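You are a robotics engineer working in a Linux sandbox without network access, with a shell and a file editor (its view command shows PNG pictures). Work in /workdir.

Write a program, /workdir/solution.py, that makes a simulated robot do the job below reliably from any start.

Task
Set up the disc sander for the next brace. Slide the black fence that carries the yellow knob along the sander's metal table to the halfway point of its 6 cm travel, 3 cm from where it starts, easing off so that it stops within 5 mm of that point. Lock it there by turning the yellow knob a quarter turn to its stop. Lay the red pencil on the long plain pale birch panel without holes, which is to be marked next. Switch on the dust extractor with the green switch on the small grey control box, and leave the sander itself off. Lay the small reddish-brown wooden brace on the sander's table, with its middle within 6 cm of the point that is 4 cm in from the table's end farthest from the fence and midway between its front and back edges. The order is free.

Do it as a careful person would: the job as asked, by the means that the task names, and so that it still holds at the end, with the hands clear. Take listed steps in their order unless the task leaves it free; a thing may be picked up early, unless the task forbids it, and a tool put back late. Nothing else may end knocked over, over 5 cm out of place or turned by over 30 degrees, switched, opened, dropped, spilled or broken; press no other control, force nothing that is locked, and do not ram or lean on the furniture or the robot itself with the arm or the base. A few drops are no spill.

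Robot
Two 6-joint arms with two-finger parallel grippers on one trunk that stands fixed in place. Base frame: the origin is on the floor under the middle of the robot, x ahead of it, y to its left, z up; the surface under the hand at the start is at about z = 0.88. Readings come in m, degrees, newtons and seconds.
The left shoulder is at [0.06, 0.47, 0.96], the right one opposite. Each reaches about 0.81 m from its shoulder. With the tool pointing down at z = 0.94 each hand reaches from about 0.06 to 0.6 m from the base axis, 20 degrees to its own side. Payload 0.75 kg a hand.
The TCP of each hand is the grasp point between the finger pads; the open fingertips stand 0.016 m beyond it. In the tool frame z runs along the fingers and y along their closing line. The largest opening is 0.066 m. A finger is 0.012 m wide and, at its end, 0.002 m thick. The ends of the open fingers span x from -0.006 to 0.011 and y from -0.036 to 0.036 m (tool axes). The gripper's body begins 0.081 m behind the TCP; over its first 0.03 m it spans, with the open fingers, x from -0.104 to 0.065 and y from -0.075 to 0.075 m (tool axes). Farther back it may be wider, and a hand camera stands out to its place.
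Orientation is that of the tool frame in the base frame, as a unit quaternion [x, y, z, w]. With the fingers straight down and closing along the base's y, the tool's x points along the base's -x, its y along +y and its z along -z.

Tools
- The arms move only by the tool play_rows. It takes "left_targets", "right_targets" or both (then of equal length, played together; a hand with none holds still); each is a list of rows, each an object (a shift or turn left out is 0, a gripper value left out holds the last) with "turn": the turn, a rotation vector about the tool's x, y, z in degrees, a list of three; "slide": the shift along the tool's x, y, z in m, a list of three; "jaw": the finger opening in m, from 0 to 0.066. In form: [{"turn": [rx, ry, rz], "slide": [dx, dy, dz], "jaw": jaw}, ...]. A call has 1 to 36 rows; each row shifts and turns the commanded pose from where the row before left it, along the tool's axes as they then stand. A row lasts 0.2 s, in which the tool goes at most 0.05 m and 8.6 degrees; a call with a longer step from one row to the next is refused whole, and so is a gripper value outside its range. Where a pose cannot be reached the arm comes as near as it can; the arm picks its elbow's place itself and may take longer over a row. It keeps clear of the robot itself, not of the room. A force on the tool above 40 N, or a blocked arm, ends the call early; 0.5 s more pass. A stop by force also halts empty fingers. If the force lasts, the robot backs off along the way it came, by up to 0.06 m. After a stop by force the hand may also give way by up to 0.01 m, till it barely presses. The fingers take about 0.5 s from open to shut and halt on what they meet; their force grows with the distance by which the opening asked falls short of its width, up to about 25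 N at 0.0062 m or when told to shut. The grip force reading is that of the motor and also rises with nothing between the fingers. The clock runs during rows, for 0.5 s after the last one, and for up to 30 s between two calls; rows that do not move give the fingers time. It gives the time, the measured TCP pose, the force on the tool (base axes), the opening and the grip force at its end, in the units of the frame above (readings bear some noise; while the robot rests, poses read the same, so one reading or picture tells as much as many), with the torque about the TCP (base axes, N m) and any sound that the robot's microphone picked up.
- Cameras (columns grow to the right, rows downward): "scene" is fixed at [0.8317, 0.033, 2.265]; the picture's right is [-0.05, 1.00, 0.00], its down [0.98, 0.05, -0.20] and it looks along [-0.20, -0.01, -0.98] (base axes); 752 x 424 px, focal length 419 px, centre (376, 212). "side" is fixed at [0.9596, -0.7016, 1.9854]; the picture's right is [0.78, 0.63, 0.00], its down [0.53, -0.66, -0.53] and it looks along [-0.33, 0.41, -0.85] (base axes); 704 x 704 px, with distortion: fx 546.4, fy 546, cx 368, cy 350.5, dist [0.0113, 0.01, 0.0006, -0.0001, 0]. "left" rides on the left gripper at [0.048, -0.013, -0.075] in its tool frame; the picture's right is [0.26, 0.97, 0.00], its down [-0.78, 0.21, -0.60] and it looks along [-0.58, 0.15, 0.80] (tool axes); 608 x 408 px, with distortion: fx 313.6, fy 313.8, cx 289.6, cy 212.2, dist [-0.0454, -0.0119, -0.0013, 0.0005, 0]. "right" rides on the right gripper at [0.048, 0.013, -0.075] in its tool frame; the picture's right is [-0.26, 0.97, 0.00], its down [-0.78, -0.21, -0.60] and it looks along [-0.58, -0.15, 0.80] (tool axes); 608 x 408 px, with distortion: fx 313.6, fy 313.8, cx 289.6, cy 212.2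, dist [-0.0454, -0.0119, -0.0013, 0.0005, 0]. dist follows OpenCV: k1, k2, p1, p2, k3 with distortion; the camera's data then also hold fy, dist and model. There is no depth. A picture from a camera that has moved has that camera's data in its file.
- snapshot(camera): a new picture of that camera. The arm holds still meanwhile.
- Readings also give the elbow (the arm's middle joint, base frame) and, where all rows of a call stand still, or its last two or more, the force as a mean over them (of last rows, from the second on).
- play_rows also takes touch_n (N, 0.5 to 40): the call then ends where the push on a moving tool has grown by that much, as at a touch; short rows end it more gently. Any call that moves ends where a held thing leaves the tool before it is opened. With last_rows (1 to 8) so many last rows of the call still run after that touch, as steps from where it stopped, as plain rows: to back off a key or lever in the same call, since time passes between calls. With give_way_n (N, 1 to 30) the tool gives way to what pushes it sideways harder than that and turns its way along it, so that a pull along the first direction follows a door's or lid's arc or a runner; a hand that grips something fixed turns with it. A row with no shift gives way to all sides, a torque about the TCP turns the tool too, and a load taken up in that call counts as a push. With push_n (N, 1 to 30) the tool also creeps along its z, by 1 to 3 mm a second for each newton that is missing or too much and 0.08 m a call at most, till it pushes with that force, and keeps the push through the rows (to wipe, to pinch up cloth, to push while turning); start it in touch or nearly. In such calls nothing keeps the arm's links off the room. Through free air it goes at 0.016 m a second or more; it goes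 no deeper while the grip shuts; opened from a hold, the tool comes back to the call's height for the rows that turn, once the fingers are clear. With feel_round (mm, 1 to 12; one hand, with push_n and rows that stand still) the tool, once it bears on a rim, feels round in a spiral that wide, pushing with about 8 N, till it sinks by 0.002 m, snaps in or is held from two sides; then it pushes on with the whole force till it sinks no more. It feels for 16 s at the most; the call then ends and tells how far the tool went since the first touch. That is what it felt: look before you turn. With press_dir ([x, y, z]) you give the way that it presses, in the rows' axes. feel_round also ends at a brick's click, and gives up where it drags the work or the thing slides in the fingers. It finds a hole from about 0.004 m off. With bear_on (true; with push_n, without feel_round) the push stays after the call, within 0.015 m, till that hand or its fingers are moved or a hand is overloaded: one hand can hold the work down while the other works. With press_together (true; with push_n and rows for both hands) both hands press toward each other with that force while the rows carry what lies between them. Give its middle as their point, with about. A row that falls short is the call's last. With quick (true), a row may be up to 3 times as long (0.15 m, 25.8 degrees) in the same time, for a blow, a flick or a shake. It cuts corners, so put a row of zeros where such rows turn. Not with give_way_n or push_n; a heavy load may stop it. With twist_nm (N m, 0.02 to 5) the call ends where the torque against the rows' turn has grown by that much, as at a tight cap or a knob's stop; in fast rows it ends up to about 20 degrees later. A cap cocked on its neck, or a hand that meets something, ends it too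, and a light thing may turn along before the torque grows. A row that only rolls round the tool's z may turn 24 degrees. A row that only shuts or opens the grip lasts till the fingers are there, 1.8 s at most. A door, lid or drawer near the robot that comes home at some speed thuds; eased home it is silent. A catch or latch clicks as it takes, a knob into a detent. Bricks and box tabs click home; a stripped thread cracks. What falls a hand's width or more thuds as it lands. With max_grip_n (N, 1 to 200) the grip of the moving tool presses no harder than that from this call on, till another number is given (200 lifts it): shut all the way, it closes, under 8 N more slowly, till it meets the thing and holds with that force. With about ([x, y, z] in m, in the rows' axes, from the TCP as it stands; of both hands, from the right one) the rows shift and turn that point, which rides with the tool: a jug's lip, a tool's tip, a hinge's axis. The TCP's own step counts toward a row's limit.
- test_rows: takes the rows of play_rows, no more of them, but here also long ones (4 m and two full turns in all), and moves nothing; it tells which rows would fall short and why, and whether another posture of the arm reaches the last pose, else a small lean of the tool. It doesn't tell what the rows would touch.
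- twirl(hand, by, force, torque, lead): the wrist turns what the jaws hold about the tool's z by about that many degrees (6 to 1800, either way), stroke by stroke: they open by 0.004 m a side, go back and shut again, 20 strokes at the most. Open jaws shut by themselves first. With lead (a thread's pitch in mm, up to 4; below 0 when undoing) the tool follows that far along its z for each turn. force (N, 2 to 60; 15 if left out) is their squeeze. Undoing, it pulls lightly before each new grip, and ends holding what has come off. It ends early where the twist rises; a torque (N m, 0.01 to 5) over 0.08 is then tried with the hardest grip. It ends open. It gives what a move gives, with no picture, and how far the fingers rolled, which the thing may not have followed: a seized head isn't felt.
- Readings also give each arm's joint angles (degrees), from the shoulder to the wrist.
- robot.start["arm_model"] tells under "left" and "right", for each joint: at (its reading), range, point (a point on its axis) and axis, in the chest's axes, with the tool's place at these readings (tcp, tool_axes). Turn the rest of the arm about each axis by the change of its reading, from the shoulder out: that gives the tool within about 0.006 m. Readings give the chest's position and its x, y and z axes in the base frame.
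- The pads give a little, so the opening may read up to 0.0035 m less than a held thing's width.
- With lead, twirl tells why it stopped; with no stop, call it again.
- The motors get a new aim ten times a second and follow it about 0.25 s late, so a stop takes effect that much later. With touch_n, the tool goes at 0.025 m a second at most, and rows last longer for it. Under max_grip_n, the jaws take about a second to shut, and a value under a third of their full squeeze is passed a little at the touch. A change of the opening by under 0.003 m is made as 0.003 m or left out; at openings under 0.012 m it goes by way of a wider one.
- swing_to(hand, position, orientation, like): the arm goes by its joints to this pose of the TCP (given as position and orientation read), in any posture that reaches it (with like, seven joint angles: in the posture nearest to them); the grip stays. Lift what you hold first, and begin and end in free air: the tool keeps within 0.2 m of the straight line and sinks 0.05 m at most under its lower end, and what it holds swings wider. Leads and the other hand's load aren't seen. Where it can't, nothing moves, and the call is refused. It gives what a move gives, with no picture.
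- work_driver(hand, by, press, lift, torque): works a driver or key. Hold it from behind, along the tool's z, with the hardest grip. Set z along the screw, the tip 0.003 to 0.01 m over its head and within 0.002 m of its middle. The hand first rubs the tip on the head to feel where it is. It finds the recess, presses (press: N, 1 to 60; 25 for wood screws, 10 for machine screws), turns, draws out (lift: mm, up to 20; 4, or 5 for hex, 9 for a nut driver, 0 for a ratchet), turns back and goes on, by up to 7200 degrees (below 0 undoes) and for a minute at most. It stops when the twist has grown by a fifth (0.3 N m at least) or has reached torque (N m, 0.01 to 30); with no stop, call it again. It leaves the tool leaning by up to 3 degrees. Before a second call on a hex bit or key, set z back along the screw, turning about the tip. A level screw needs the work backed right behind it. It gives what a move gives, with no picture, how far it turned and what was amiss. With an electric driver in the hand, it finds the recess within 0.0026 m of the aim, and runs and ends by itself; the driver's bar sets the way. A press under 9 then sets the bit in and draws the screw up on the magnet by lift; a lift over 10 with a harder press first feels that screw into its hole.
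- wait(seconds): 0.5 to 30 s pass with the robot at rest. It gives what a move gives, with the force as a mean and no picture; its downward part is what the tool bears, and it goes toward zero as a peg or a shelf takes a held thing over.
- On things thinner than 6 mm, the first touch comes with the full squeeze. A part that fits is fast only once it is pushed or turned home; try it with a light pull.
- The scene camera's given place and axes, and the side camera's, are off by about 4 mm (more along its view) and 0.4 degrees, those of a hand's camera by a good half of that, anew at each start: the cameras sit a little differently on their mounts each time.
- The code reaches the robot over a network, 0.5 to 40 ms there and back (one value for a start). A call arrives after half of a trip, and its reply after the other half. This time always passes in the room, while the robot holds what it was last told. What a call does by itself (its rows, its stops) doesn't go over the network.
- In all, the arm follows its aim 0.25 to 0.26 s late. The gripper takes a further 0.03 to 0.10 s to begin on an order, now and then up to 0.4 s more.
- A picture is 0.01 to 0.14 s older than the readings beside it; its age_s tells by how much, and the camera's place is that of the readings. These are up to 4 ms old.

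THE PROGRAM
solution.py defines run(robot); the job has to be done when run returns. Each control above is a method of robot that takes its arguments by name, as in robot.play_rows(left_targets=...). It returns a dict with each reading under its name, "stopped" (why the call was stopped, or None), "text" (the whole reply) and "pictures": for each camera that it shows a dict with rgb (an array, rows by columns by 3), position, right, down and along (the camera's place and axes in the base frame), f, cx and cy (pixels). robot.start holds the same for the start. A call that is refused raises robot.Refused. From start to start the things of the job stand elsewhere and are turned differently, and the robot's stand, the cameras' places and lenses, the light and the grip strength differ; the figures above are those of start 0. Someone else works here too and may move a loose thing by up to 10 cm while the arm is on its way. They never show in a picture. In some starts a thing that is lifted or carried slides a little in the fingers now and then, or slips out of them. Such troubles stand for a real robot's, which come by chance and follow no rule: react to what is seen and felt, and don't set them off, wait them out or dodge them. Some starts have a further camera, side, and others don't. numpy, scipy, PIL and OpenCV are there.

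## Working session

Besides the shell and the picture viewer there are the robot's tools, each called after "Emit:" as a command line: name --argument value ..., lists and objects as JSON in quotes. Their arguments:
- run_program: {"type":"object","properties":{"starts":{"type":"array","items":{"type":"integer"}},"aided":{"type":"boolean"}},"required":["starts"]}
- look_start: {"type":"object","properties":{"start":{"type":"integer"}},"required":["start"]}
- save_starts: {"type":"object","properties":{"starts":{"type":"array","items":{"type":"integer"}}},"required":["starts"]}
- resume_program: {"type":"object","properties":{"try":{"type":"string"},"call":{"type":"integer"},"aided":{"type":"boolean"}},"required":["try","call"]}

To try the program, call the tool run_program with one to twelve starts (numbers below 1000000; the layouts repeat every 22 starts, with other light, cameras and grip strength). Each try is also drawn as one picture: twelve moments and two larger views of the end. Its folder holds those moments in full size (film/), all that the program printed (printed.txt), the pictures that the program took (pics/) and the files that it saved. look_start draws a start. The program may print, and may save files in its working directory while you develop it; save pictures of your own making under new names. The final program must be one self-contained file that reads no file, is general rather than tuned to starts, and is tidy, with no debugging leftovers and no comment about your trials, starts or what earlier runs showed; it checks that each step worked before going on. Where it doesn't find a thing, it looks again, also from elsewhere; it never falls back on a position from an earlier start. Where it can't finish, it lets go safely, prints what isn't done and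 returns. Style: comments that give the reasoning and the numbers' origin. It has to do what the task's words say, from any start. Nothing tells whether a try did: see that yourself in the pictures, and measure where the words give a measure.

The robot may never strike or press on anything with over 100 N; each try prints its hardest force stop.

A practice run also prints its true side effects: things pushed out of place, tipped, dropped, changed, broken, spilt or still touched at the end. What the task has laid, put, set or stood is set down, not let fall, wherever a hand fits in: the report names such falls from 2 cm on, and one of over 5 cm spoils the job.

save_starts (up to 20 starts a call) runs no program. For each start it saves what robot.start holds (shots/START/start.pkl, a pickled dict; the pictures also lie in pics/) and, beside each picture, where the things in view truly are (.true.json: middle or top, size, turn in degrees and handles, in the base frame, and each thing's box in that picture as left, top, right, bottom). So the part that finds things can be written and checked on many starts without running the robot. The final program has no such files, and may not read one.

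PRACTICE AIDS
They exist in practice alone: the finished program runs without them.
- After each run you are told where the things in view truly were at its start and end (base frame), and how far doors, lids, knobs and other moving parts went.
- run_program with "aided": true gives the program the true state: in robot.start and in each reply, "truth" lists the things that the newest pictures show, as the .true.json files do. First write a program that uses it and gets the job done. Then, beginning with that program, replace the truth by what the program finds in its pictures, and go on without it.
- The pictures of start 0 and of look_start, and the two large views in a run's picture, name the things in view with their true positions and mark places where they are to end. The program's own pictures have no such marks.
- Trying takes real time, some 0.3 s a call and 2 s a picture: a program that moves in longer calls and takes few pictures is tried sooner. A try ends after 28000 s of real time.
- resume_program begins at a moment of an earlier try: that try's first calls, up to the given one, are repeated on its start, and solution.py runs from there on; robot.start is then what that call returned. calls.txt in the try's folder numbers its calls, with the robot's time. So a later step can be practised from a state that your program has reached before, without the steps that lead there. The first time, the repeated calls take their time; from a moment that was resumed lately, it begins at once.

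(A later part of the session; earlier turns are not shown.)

Emit:
run_program --starts '[119,163,205,7,202,269,241,207,130,131]' --aided true

```text
start 119: the program ran to its end; ended at 222 s after 124 calls; force stops 0; side effects: none; picture: runs/033_start119/film.png
truly, at the start (base frame, m): sander fence middle [0.496, -0.102, 1.072], slid to 0.0 (shut 0.0, open 0.06); fence lock middle [0.483, -0.101, 1.098], turned to 0.0 degrees (shut 0.0, open 90.0); pencil middle [0.253, -0.508, 0.884], turned 102.0 degrees; birch back panel middle [0.816, -0.495, 0.884], turned -1.0 degrees; extractor switch middle [0.607, 0.12, 0.957], turned to -22.0 degrees (shut -22.0, open 22.0); hardwood brace middle [0.438, -0.496, 0.895], turned -168.0 degrees; sander table top [0.493, -0.215, 1.062], turned -90.0 degrees; tape measure middle [0.3, -0.65, 0.913], turned -90.0 degrees; sander switch middle [0.61, -0.18, 1.159], turned to -22.0 degrees (shut -22.0, open 22.0)
truly, at the end (base frame, m): sander fence middle [0.496, -0.132, 1.072], slid to 0.0304 (shut 0.0, open 0.06); fence lock middle [0.483, -0.131, 1.098], turned to 90.0 degrees (shut 0.0, open 90.0); pencil middle [0.58, -0.496, 0.893], turned 103.0 degrees; birch back panel middle [0.816, -0.495, 0.884], turned -1.0 degrees; extractor switch middle [0.593, 0.12, 0.957], turned to 22.0 degrees (shut -22.0, open 22.0); hardwood brace middle [0.487, -0.229, 1.077], turned -119.0 degrees; sander table top [0.493, -0.215, 1.062], turned -90.0 degrees; tape measure middle [0.3, -0.65, 0.913], turned -90.0 degrees; sander switch middle [0.61, -0.18, 1.159], turned to -22.0 degrees (shut -22.0, open 22.0)
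truly, parts that move: sander fence slides from 0 (shut) to 60 (open) mm: 0 at the start, 0 to 30.4 on the way, 30.4 at the end; fence lock turns from 0 (shut) to 90 (open) degrees: 0 at the start, 0 to 90 on the way, 90 at the end; extractor switch turns from -22 (shut) to 22 (open) degrees: -22 at the start, -22 to 22 on the way, 22 at the end; sander switch turns from -22 (shut) to 22 (open) degrees: -22 at the start, -22 to -22 on the way, -22 at the end; sanding disc turns from 0 (shut) to 360 (open) degrees: -0 at the start, -0 to -0 on the way, -0 at the end

start 163: the program ran to its end; ended at 227 s after 127 calls; force stops 0; side effects: none; picture: runs/033_start163/film.png
truly, at the start (base frame, m): sander fence middle [0.496, -0.102, 1.072], slid to 0.0 (shut 0.0, open 0.06); fence lock middle [0.483, -0.101, 1.098], turned to 0.0 degrees (shut 0.0, open 90.0); pencil middle [0.253, -0.508, 0.884], turned 102.0 degrees; birch back panel middle [0.816, -0.495, 0.884], turned -1.0 degrees; extractor switch middle [0.607, 0.12, 0.957], turned to -22.0 degrees (shut -22.0, open 22.0); hardwood brace middle [0.438, -0.496, 0.895], turned -168.0 degrees; sander table top [0.493, -0.215, 1.062], turned -90.0 degrees; tape measure middle [0.3, -0.65, 0.913], turned -90.0 degrees; sanding disc middle [0.551, -0.18, 1.07], turned to -0.0 degrees (shut 0.0, open 360.0); sander switch middle [0.61, -0.18, 1.159], turned to -22.0 degrees (shut -22.0, open 22.0)
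truly, at the end (base frame, m): sander fence middle [0.496, -0.133, 1.072], slid to 0.0315 (shut 0.0, open 0.06); fence lock middle [0.483, -0.132, 1.098], turned to 90.0 degrees (shut 0.0, open 90.0); pencil middle [0.576, -0.497, 0.893], turned 103.0 degrees; birch back panel middle [0.816, -0.495, 0.884], turned -1.0 degrees; extractor switch middle [0.593, 0.12, 0.957], turned to 22.0 degrees (shut -22.0, open 22.0); hardwood brace middle [0.489, -0.225, 1.077], turned -120.0 degrees; sander table top [0.493, -0.215, 1.062], turned -90.0 degrees; tape measure middle [0.3, -0.65, 0.913], turned -90.0 degrees; sanding disc middle [0.551, -0.18, 1.07], turned to -0.0 degrees (shut 0.0, open 360.0); sander switch middle [0.61, -0.18, 1.159], turned to -22.0 degrees (shut -22.0, open 22.0)
truly, parts that move: sander fence slides from 0 (shut) to 60 (open) mm: 0 at the start, 0 to 31.5 on the way, 31.5 at the end; fence lock turns from 0 (shut) to 90 (open) degrees: 0 at the start, 0 to 90 on the way, 90 at the end; extractor switch turns from -22 (shut) to 22 (open) degrees: -22 at the start, -22 to 22 on the way, 22 at the end; sanding disc turns from 0 (shut) to 360 (open) degrees: -0 at the start, -0 to -0 on the way, -0 at the end; sander switch turns from -22 (shut) to 22 (open) degrees: -22 at the start, -22 to -22 on the way, -22 at the end

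start 205: the program ran to its end; ended at 229 s after 134 calls; force stops 0; side effects: none; picture: runs/033_start205/film.png
truly, at the start (base frame, m): sander fence middle [0.496, -0.002, 1.072], slid to 0.0 (shut 0.0, open 0.06); fence lock middle [0.483, -0.001, 1.098], turned to 0.0 degrees (shut 0.0, open 90.0); pencil middle [0.301, -0.354, 0.884], turned -95.0 degrees; birch back panel middle [0.816, -0.395, 0.884], turned -1.0 degrees; extractor switch middle [0.607, 0.22, 0.957], turned to -22.0 degrees (shut -22.0, open 22.0); hardwood brace middle [0.43, -0.416, 0.895], turned 49.0 degrees; sander table top [0.493, -0.115, 1.062], turned -90.0 degrees; tape measure middle [0.3, -0.55, 0.913], turned -90.0 degrees
truly, at the end (base frame, m): sander fence middle [0.496, -0.031, 1.072], slid to 0.0296 (shut 0.0, open 0.06); fence lock middle [0.483, -0.03, 1.098], turned to 90.0 degrees (shut 0.0, open 90.0); pencil middle [0.578, -0.382, 0.893], turned -106.0 degrees; birch back panel middle [0.814, -0.394, 0.884], turned -2.0 degrees; extractor switch middle [0.593, 0.22, 0.957], turned to 22.0 degrees (shut -22.0, open 22.0); hardwood brace middle [0.488, -0.138, 1.077], turned 60.0 degrees; sander table top [0.493, -0.115, 1.062], turned -90.0 degrees; tape measure middle [0.3, -0.55, 0.913], turned -90.0 degrees
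truly, parts that move: sander fence slides from 0 (shut) to 60 (open) mm: 0 at the start, 0 to 30.1 on the way, 29.6 at the end; fence lock turns from 0 (shut) to 90 (open) degrees: 0 at the start, 0 to 90 on the way, 90 at the end; extractor switch turns from -22 (shut) to 22 (open) degrees: -22 at the start, -22 to 22 on the way, 22 at the end; sander switch turns from -22 (shut) to 22 (open) degrees: -22 at the start, -22 to -22 on the way, -22 at the end; sanding disc turns from 0 (shut) to 360 (open) degrees: -0 at the start, -0 to -0 on the way, -0 at the end

start 7: the program ran to its end; ended at 207 s after 119 calls; force stops 0; side effects: none; picture: runs/033_start7/film.png
truly, at the start (base frame, m): sander fence middle [0.496, -0.002, 1.072], slid to 0.0 (shut 0.0, open 0.06); fence lock middle [0.483, -0.001, 1.098], turned to 0.0 degrees (shut 0.0, open 90.0); pencil middle [0.301, -0.354, 0.884], turned -95.0 degrees; birch back panel middle [0.816, -0.395, 0.884], turned -1.0 degrees; extractor switch middle [0.607, 0.22, 0.957], turned to -22.0 degrees (shut -22.0, open 22.0); hardwood brace middle [0.43, -0.416, 0.895], turned 49.0 degrees; sander table top [0.493, -0.115, 1.062], turned -90.0 degrees; tape measure middle [0.3, -0.55, 0.913], turned -90.0 degrees
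truly, at the end (base frame, m): sander fence middle [0.496, -0.03, 1.072], slid to 0.0285 (shut 0.0, open 0.06); fence lock middle [0.483, -0.029, 1.098], turned to 90.0 degrees (shut 0.0, open 90.0); pencil middle [0.579, -0.389, 0.893], turned -104.0 degrees; birch back panel middle [0.816, -0.395, 0.884], turned -2.0 degrees; extractor switch middle [0.593, 0.22, 0.957], turned to 22.0 degrees (shut -22.0, open 22.0); hardwood brace middle [0.484, -0.144, 1.077], turned 59.0 degrees; sander table top [0.493, -0.115, 1.062], turned -90.0 degrees; tape measure middle [0.3, -0.55, 0.913], turned -90.0 degrees
truly, parts that move: sander fence slides from 0 (shut) to 60 (open) mm: 0 at the start, 0 to 32.6 on the way, 28.5 at the end; fence lock turns from 0 (shut) to 90 (open) degrees: 0 at the start, 0 to 90 on the way, 90 at the end; extractor switch turns from -22 (shut) to 22 (open) degrees: -22 at the start, -22 to 22 on the way, 22 at the end; sander switch turns from -22 (shut) to 22 (open) degrees: -22 at the start, -22 to -22 on the way, -22 at the end; sanding disc turns from 0 (shut) to 360 (open) degrees: -0 at the start, -0 to -0 on the way, -0 at the end

start 202: the program ran to its end; ended at 224 s after 127 calls; force stops 0; side effects: none; picture: runs/033_start202/film.png
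truly, at the start (base frame, m): sander fence middle [0.496, 0.048, 1.072], slid to 0.0 (shut 0.0, open 0.06); fence lock middle [0.483, 0.049, 1.098], turned to 0.0 degrees (shut 0.0, open 90.0); pencil middle [0.261, -0.146, 0.884], turned -68.0 degrees; birch back panel middle [0.816, -0.345, 0.884], turned -1.0 degrees; extractor switch middle [0.607, 0.27, 0.957], turned to -22.0 degrees (shut -22.0, open 22.0); hardwood brace middle [0.436, -0.28, 0.895], turned -107.0 degrees; sander table top [0.493, -0.065, 1.062], turned -90.0 degrees; tape measure middle [0.3, -0.5, 0.913], turned -90.0 degrees
truly, at the end (base frame, m): sander fence middle [0.496, 0.018, 1.072], slid to 0.0305 (shut 0.0, open 0.06); fence lock middle [0.483, 0.019, 1.098], turned to 90.0 degrees (shut 0.0, open 90.0); pencil middle [0.574, -0.331, 0.893], turned 105.0 degrees; birch back panel middle [0.816, -0.345, 0.884], turned -1.0 degrees; extractor switch middle [0.593, 0.27, 0.957], turned to 22.0 degrees (shut -22.0, open 22.0); hardwood brace middle [0.488, -0.08, 1.077], turned -119.0 degrees; sander table top [0.493, -0.065, 1.062], turned -90.0 degrees; tape measure middle [0.3, -0.5, 0.913], turned -90.0 degrees
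truly, parts that move: sander fence slides from 0 (shut) to 60 (open) mm: 0 at the start, 0 to 32.4 on the way, 30.5 at the end; fence lock turns from 0 (shut) to 90 (open) degrees: 0 at the start, 0 to 90 on the way, 90 at the end; extractor switch turns from -22 (shut) to 22 (open) degrees: -22 at the start, -22 to 22 on the way, 22 at the end; sander switch turns from -22 (shut) to 22 (open) degrees: -22 at the start, -22 to -22 on the way, -22 at the end; sanding disc turns from 0 (shut) to 360 (open) degrees: -0 at the start, -0 to -0 on the way, -0 at the end

start 269: the program ran to its end; ended at 223 s after 126 calls; force stops 0; side effects: none; picture: runs/033_start269/film.png
truly, at the start (base frame, m): sander fence middle [0.496, -0.002, 1.072], slid to 0.0 (shut 0.0, open 0.06); fence lock middle [0.483, -0.001, 1.098], turned to 0.0 degrees (shut 0.0, open 90.0); pencil middle [0.286, -0.307, 0.884], turned 82.0 degrees; birch back panel middle [0.816, -0.395, 0.884], turned -1.0 degrees; extractor switch middle [0.607, 0.22, 0.957], turned to -22.0 degrees (shut -22.0, open 22.0); hardwood brace middle [0.45, -0.385, 0.895], turned 72.0 degrees; sander table top [0.493, -0.115, 1.062], turned -90.0 degrees; tape measure middle [0.3, -0.55, 0.913], turned -90.0 degrees
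truly, at the end (base frame, m): sander fence middle [0.496, -0.032, 1.072], slid to 0.0304 (shut 0.0, open 0.06); fence lock middle [0.483, -0.031, 1.098], turned to 90.0 degrees (shut 0.0, open 90.0); pencil middle [0.578, -0.384, 0.893], turned 74.0 degrees; birch back panel middle [0.816, -0.395, 0.884], turned -1.0 degrees; extractor switch middle [0.593, 0.22, 0.957], turned to 22.0 degrees (shut -22.0, open 22.0); hardwood brace middle [0.49, -0.132, 1.077], turned 61.0 degrees; sander table top [0.493, -0.115, 1.062], turned -90.0 degrees; tape measure middle [0.3, -0.55, 0.913], turned -90.0 degrees
truly, parts that move: sander fence slides from 0 (shut) to 60 (open) mm: 0 at the start, 0 to 32.1 on the way, 30.4 at the end; fence lock turns from 0 (shut) to 90 (open) degrees: 0 at the start, 0 to 90 on the way, 90 at the end; extractor switch turns from -22 (shut) to 22 (open) degrees: -22 at the start, -22 to 22 on the way, 22 at the end; sanding disc turns from 0 (shut) to 360 (open) degrees: -0 at the start, -0 to -0 on the way, -0 at the end; sander switch turns from -22 (shut) to 22 (open) degrees: -22 at the start, -22 to -22 on the way, -22 at the end
Trying to lay the pencil on the birch panel: the pencil does not show where it should be

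start 241: the program ran to its end; ended at 240 s after 136 calls; force stops 0; side effects: none; picture: runs/033_start241/film.png
truly, at the start (base frame, m): sander fence middle [0.496, 0.098, 1.072], slid to 0.0 (shut 0.0, open 0.06); fence lock middle [0.483, 0.099, 1.098], turned to 0.0 degrees (shut 0.0, open 90.0); pencil middle [0.332, -0.214, 0.884], turned 167.0 degrees; birch back panel middle [0.816, -0.295, 0.884], turned -1.0 degrees; extractor switch middle [0.607, 0.32, 0.957], turned to -22.0 degrees (shut -22.0, open 22.0); hardwood brace middle [0.467, -0.209, 0.895], turned -101.0 degrees; sander table top [0.493, -0.015, 1.062], turned -90.0 degrees; tape measure middle [0.3, -0.45, 0.913], turned -90.0 degrees
truly, at the end (base frame, m): sander fence middle [0.496, 0.068, 1.072], slid to 0.0307 (shut 0.0, open 0.06); fence lock middle [0.483, 0.069, 1.098], turned to 90.0 degrees (shut 0.0, open 90.0); pencil middle [0.578, -0.297, 0.893], turned 106.0 degrees; birch back panel middle [0.815, -0.295, 0.884], turned -1.0 degrees; extractor switch middle [0.593, 0.32, 0.957], turned to 22.0 degrees (shut -22.0, open 22.0); hardwood brace middle [0.49, -0.02, 1.077], turned -119.0 degrees; sander table top [0.493, -0.015, 1.062], turned -90.0 degrees; tape measure middle [0.3, -0.45, 0.913], turned -90.0 degrees
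truly, parts that move: sander fence slides from 0 (shut) to 60 (open) mm: 0 at the start, 0 to 30.7 on the way, 30.7 at the end; fence lock turns from 0 (shut) to 90 (open) degrees: 0 at the start, 0 to 90 on the way, 90 at the end; extractor switch turns from -22 (shut) to 22 (open) degrees: -22 at the start, -22 to 22 on the way, 22 at the end; sander switch turns from -22 (shut) to 22 (open) degrees: -22 at the start, -22 to -22 on the way, -22 at the end; sanding disc turns from 0 (shut) to 360 (open) degrees: -0 at the start, -0 to -0 on the way, -0 at the end
Trying to lay the brace on the sander's table: the brace does not show where it should be

start 207: the program ran to its end; ended at 216 s after 123 calls; force stops 0; side effects: none; picture: runs/033_start207/film.png
truly, at the start (base frame, m): sander fence middle [0.496, -0.102, 1.072], slid to 0.0 (shut 0.0, open 0.06); fence lock middle [0.483, -0.101, 1.098], turned to 0.0 degrees (shut 0.0, open 90.0); pencil middle [0.253, -0.508, 0.884], turned 102.0 degrees; birch back panel middle [0.816, -0.495, 0.884], turned -1.0 degrees; extractor switch middle [0.607, 0.12, 0.957], turned to -22.0 degrees (shut -22.0, open 22.0); hardwood brace middle [0.438, -0.496, 0.895], turned -168.0 degrees; sander table top [0.493, -0.215, 1.062], turned -90.0 degrees; tape measure middle [0.3, -0.65, 0.913], turned -90.0 degrees; sanding disc middle [0.551, -0.18, 1.07], turned to -0.0 degrees (shut 0.0, open 360.0); sander switch middle [0.61, -0.18, 1.159], turned to -22.0 degrees (shut -22.0, open 22.0)
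truly, at the end (base frame, m): sander fence middle [0.496, -0.132, 1.072], slid to 0.0302 (shut 0.0, open 0.06); fence lock middle [0.483, -0.131, 1.098], turned to 90.0 degrees (shut 0.0, open 90.0); pencil middle [0.577, -0.493, 0.893], turned 103.0 degrees; birch back panel middle [0.816, -0.495, 0.884], turned -1.0 degrees; extractor switch middle [0.593, 0.12, 0.957], turned to 22.0 degrees (shut -22.0, open 22.0); hardwood brace middle [0.489, -0.225, 1.077], turned -120.0 degrees; sander table top [0.493, -0.215, 1.062], turned -90.0 degrees; tape measure middle [0.3, -0.65, 0.913], turned -90.0 degrees; sanding disc middle [0.551, -0.18, 1.07], turned to -0.0 degrees (shut 0.0, open 360.0); sander switch middle [0.61, -0.18, 1.159], turned to -22.0 degrees (shut -22.0, open 22.0)
truly, parts that move: sander fence slides from 0 (shut) to 60 (open) mm: 0 at the start, 0 to 30.2 on the way, 30.2 at the end; fence lock turns from 0 (shut) to 90 (open) degrees: 0 at the start, 0 to 90 on the way, 90 at the end; extractor switch turns from -22 (shut) to 22 (open) degrees: -22 at the start, -22 to 22 on the way, 22 at the end; sanding disc turns from 0 (shut) to 360 (open) degrees: -0 at the start, -0 to -0 on the way, -0 at the end; sander switch turns from -22 (shut) to 22 (open) degrees: -22 at the start, -22 to -22 on the way, -22 at the end

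start 130: the program ran to its end; ended at 198 s after 115 calls; force stops 0; side effects: none; picture: runs/033_start130/film.png
truly, at the start (base frame, m): sander fence middle [0.496, 0.098, 1.072], slid to 0.0 (shut 0.0, open 0.06); fence lock middle [0.483, 0.099, 1.098], turned to 0.0 degrees (shut 0.0, open 90.0); pencil middle [0.378, -0.321, 0.884], turned -82.0 degrees; birch back panel middle [0.816, -0.295, 0.884], turned -1.0 degrees; extractor switch middle [0.607, 0.32, 0.957], turned to -22.0 degrees (shut -22.0, open 22.0); hardwood brace middle [0.441, -0.282, 0.895], turned -91.0 degrees; sander table top [0.493, -0.015, 1.062], turned -90.0 degrees; tape measure middle [0.3, -0.45, 0.913], turned -90.0 degrees
truly, at the end (base frame, m): sander fence middle [0.496, 0.067, 1.072], slid to 0.0311 (shut 0.0, open 0.06); fence lock middle [0.483, 0.068, 1.098], turned to 90.0 degrees (shut 0.0, open 90.0); pencil middle [0.577, -0.287, 0.893], turned -75.0 degrees; birch back panel middle [0.816, -0.295, 0.884], turned -2.0 degrees; extractor switch middle [0.593, 0.32, 0.957], turned to 21.9 degrees (shut -22.0, open 22.0); hardwood brace middle [0.491, -0.02, 1.077], turned -119.0 degrees; sander table top [0.493, -0.015, 1.062], turned -90.0 degrees; tape measure middle [0.3, -0.45, 0.913], turned -90.0 degrees
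truly, parts that move: sander fence slides from 0 (shut) to 60 (open) mm: 0 at the start, 0 to 31.1 on the way, 31.1 at the end; fence lock turns from 0 (shut) to 90 (open) degrees: 0 at the start, 0 to 90 on the way, 90 at the end; extractor switch turns from -22 (shut) to 22 (open) degrees: -22 at the start, -22 to 21.9 on the way, 21.9 at the end; sander switch turns from -22 (shut) to 22 (open) degrees: -22 at the start, -22 to -22 on the way, -22 at the end; sanding disc turns from 0 (shut) to 360 (open) degrees: -0 at the start, -0 to -0 on the way, -0 at the end

start 131: the program ran to its end; ended at 215 s after 124 calls; force stops 0; side effects: none; picture: runs/033_start131/film.png
truly, at the start (base frame, m): sander fence middle [0.496, 0.098, 1.072], slid to 0.0 (shut 0.0, open 0.06); fence lock middle [0.483, 0.099, 1.098], turned to 0.0 degrees (shut 0.0, open 90.0); pencil middle [0.332, -0.214, 0.884], turned 167.0 degrees; birch back panel middle [0.816, -0.295, 0.884], turned -1.0 degrees; extractor switch middle [0.607, 0.32, 0.957], turned to -22.0 degrees (shut -22.0, open 22.0); hardwood brace middle [0.467, -0.209, 0.895], turned -101.0 degrees; sander table top [0.493, -0.015, 1.062], turned -90.0 degrees; tape measure middle [0.3, -0.45, 0.913], turned -90.0 degrees
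truly, at the end (base frame, m): sander fence middle [0.496, 0.067, 1.072], slid to 0.0314 (shut 0.0, open 0.06); fence lock middle [0.483, 0.068, 1.098], turned to 90.0 degrees (shut 0.0, open 90.0); pencil middle [0.581, -0.295, 0.893], turned 107.0 degrees; birch back panel middle [0.816, -0.295, 0.884], turned -1.0 degrees; extractor switch middle [0.593, 0.32, 0.957], turned to 22.0 degrees (shut -22.0, open 22.0); hardwood brace middle [0.488, -0.039, 1.077], turned -105.0 degrees; sander table top [0.493, -0.015, 1.062], turned -90.0 degrees; tape measure middle [0.3, -0.45, 0.913], turned -90.0 degrees
truly, parts that move: sander fence slides from 0 (shut) to 60 (open) mm: 0 at the start, 0 to 31.4 on the way, 31.4 at the end; fence lock turns from 0 (shut) to 90 (open) degrees: 0 at the start, 0 to 90 on the way, 90 at the end; extractor switch turns from -22 (shut) to 22 (open) degrees: -22 at the start, -22 to 22 on the way, 22 at the end; sanding disc turns from 0 (shut) to 360 (open) degrees: -0 at the start, -0 to -0 on the way, -0 at the end; sander switch turns from -22 (shut) to 22 (open) degrees: -22 at the start, -22 to -22 on the way, -22 at the end; blast gate slides from 0 (shut) to 70 (open) mm: 0 at the start, 0 to 0 on the way, 0 at the end
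```

```bash
cd /workdir/runs; grep -v '^   ' 033_start269/log.txt | cut -c1-220 | sed -n '14,40p'; echo; grep -v '^   ' 033_start241/log.txt | cut -c1-220 | sed -n '18,48p'; cd ../dev; awk 'length>120{print FILENAME": "FNR": "length}' src/p*.py; python -m pyflakes main.py 2>&1 | head
```

```text
#6 l con ok q [0.83 0.83 0.83] sup [0.82 0.88] u 0.8 [598.9 213.5 940. ] [-0.6 21.4] d [2.  1.8 1.2]  true -22.0
#7 l con ok q [0.86 0.87 0.87] sup [0.86 0.89] u 0.7 [599.  213.7 939.9] [-0.4 20.4] d [-0.4  0.1  0.6]  true -22.0
#8 l con ok q [0.8 0.8 0.8] sup [0.9  0.77] u 0.8 [599.  214.1 939.8] [-0.4 19.1] d [-0.4  0.5  0.5]  true -22.0
#9 l con ok q [0.86 0.86 0.86] sup [0.91 0.85] u 1.0 [599.  214.1 939.8] [ -0.4 -21.9] d [ 0.1 -0.3 -0.2]  true 22.0
#10 l con ok q [0.85 0.85 0.85] sup [0.86 0.84] u 0.7 [599.1 214.2 939.8] [ -0.3 -22.6] d [ 0.1 -0.3  0.1]  true 22.0
#11 r pan ok q [0.89 0.89 0.89] sup [0.89] u 0.4 [ 574.4 -400.6  889. ] [-2.1] d [-0.6  4.3  3.1] 
Trying to lay the pencil on the birch panel: the pencil does not show where it should be
#12 r pan ok q [0.86 0.86 0.86] sup [0.87] u 1.2 [ 577.4 -394.9  889. ] [-2.3] d [-7.3  4.3  0.2] 
#13 r pen ok q [0.76 0.88 0.88 0.91 0.91] sup [0.91] u 1.0 [ 289.1 -314.2  883.7] [81.3  0. ] d [-41.7  -1.9   3.2]  true [0.286, -0.307, 0.884] 82.0
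#14 r pen ok q [0.91 0.91 0.91 0.91 0.91] sup [0.91] u 0.5 [ 290.3 -314.6  883.7] [80.9  0. ] d [ 0.1 -0.6  1.2]  true [0.286, -0.307, 0.884] 82.0
#15 r pen ok q [0.86 0.86 0.86 0.88 0.88] sup [0.89] u 1.6 [ 288.2 -314.3  883.6] [80.8 -0. ] d [-2.4  0.4  0.4]  true [0.286, -0.307, 0.884] 82.0
#16 r pen ok q [0.9 0.9 0.9 0.9 0.9] sup [0.9] u 0.5 [ 579.3 -394.5  892.9] [72.7 -0. ] d [-1.5 -2.3  1.1]  true [0.578, -0.384, 0.893] 74.0
#17 r san ok q [0.72 0.28 0.28 0.47 0.45 0.71 0.73] sup [0.72 0.83 0.81] u 3.0 [ 486.3  -12.7 1100.5] [ 0.4 30.7 89.6] d [  7.8 -12.9  -6.4]  true 0.0304 true 90.0
#18 r bra ok q [0.86 0.86 0.86 0.86 0.86] sup [0.87] u 1.2 [ 447.  -391.8  895. ] [72.  0.] d [1.3 8.  0.7]  true [0.45, -0.385, 0.895] 72.0
#19 r bra ok q [0.86 0.86 0.86 0.67 0.67] sup [0.86] u 1.3 [ 448.  -392.2  895.1] [71.9  0. ] d [-0.2 -1.2 -0.7]  true [0.45, -0.385, 0.895] 72.0
#h20 brace q [0.87 0.87 0.87] fit [-1.49 -0.02 -3.34  0.26] true [-4.56  5.38 -1.9 ]
#21 r bra ok q [0.84 0.44 0.44 0.52 0.52] sup [0.84] u 0.5 [ 492.7 -138.3 1077.4] [60.2  0. ] d [ 1.  -1.9  0.5]  true [0.49, -0.132, 1.077] 61.0
# still pencil
# still brace
# still pencil
# still brace

#13 r pen ok q [0.86 0.86 0.86 0.86 0.88] sup [0.89] u 2.3 [ 319.7 -210.   883.5] [-14.   0.] d [-2.2 -2.6  1.1]  true [0.332, -0.214, 0.884] 167.0
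#14 r pen ok q [0.78 0.78 0.78 0.78 0.78] sup [0.78] u 0.4 [ 572.1 -289.7  893. ] [-74.7   0. ] d [ 3.6  0.1 -0.4]  true [0.578, -0.297, 0.893] 106.0
#15 r san ok q [0.61 0.61 0.61 0.42 0.44 0.61 0.63] sup [0.76 0.74 0.58] u 0.8 [ 481.6  105.3 1100.4] [ 0.8 31.3 89.4] d [-2.6  2.7  1.4]  true 0.0307 true 90.0
#16 r bra ok q [0.79 0.79 0.79 0.79 0.79] sup [0.79] u 0.8 [ 463.  -207.9  895.2] [78.8 -0. ] d [-1.2 -3.6 -2. ]  true [0.467, -0.209, 0.895] -101.0
#17 r bra NO q [ 0.04  0.04 -0.05  0.12  0.1 ] sup [0.12] u 1.1 [ 463.  -207.9  895.2] [78.8 -0. ] d [0. 0. 0.]  true [0.382, -0.253, 0.895] -103.0
#18 r bra NO q [0.08 0.08 0.07 0.2  0.2 ] sup [0.21] u 0.9 [ 463.  -207.9  895.2] [78.8 -0. ] d [0. 0. 0.]  true [0.382, -0.253, 0.895] -103.0
#19 r bra NO q [0.06 0.02 0.01 0.32 0.32] sup [0.32] u 0.7 [ 463.  -207.9  895.2] [78.8 -0. ] d [0. 0. 0.]  true [0.382, -0.253, 0.895] -103.0
#20 r bra NO q [0.06 0.06 0.07 0.31 0.32] sup [0.32] u 0.7 [ 463.  -207.9  895.2] [78.8 -0. ] d [0. 0. 0.]  true [0.382, -0.253, 0.895] -103.0
Trying to lay the brace on the sander's table: the brace does not show where it should be
#21 r san ok q [0.68 0.68 0.68 0.51 0.57 0.66 0.68] sup [0.76 0.76 0.65] u 0.7 [ 481.2  105.6 1100.2] [ 0.7 31.2 89.9] d [1.1 0.2 0.7]  true 0.0307 true 90.0
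#22 r bra ok q [0.87 0.87 0.87 0.87 0.87] sup [0.87] u 0.4 [ 379.  -249.7  895. ] [76.8  0. ] d [ 2.6  0.9 -1.9]  true [0.382, -0.253, 0.895] -103.0
#23 r bra ok q [0.88 0.88 0.88 0.58 0.6 ] sup [0.88] u 0.3 [ 379.  -249.8  895.1] [76.8  0. ] d [-0.4 -0.  -0.4]  true [0.382, -0.253, 0.895] -103.0
#h24 brace q [0.77 0.72 0.74] fit [ 0.04 -0.3  -3.33 -0.19] true [-0.13 -4.24 -2.85]
#25 r bra ok q [0.85 0.85 0.85 0.47 0.84] sup [0.85] u 0.3 [ 487.   -17.7 1077.1] [61.4 -0. ] d [-1.2  1.3  1.1]  true [0.49, -0.02, 1.077] -119.0
# still pencil
# still brace
# still pencil
# still brace
src/p5.py: 196: 123
src/p6.py: 87: 135
src/p6.py: 255: 121
src/p7.py: 219: 127
src/p7.py: 227: 123
src/p7.py: 232: 133
python3.13: No module named pyflakes
```

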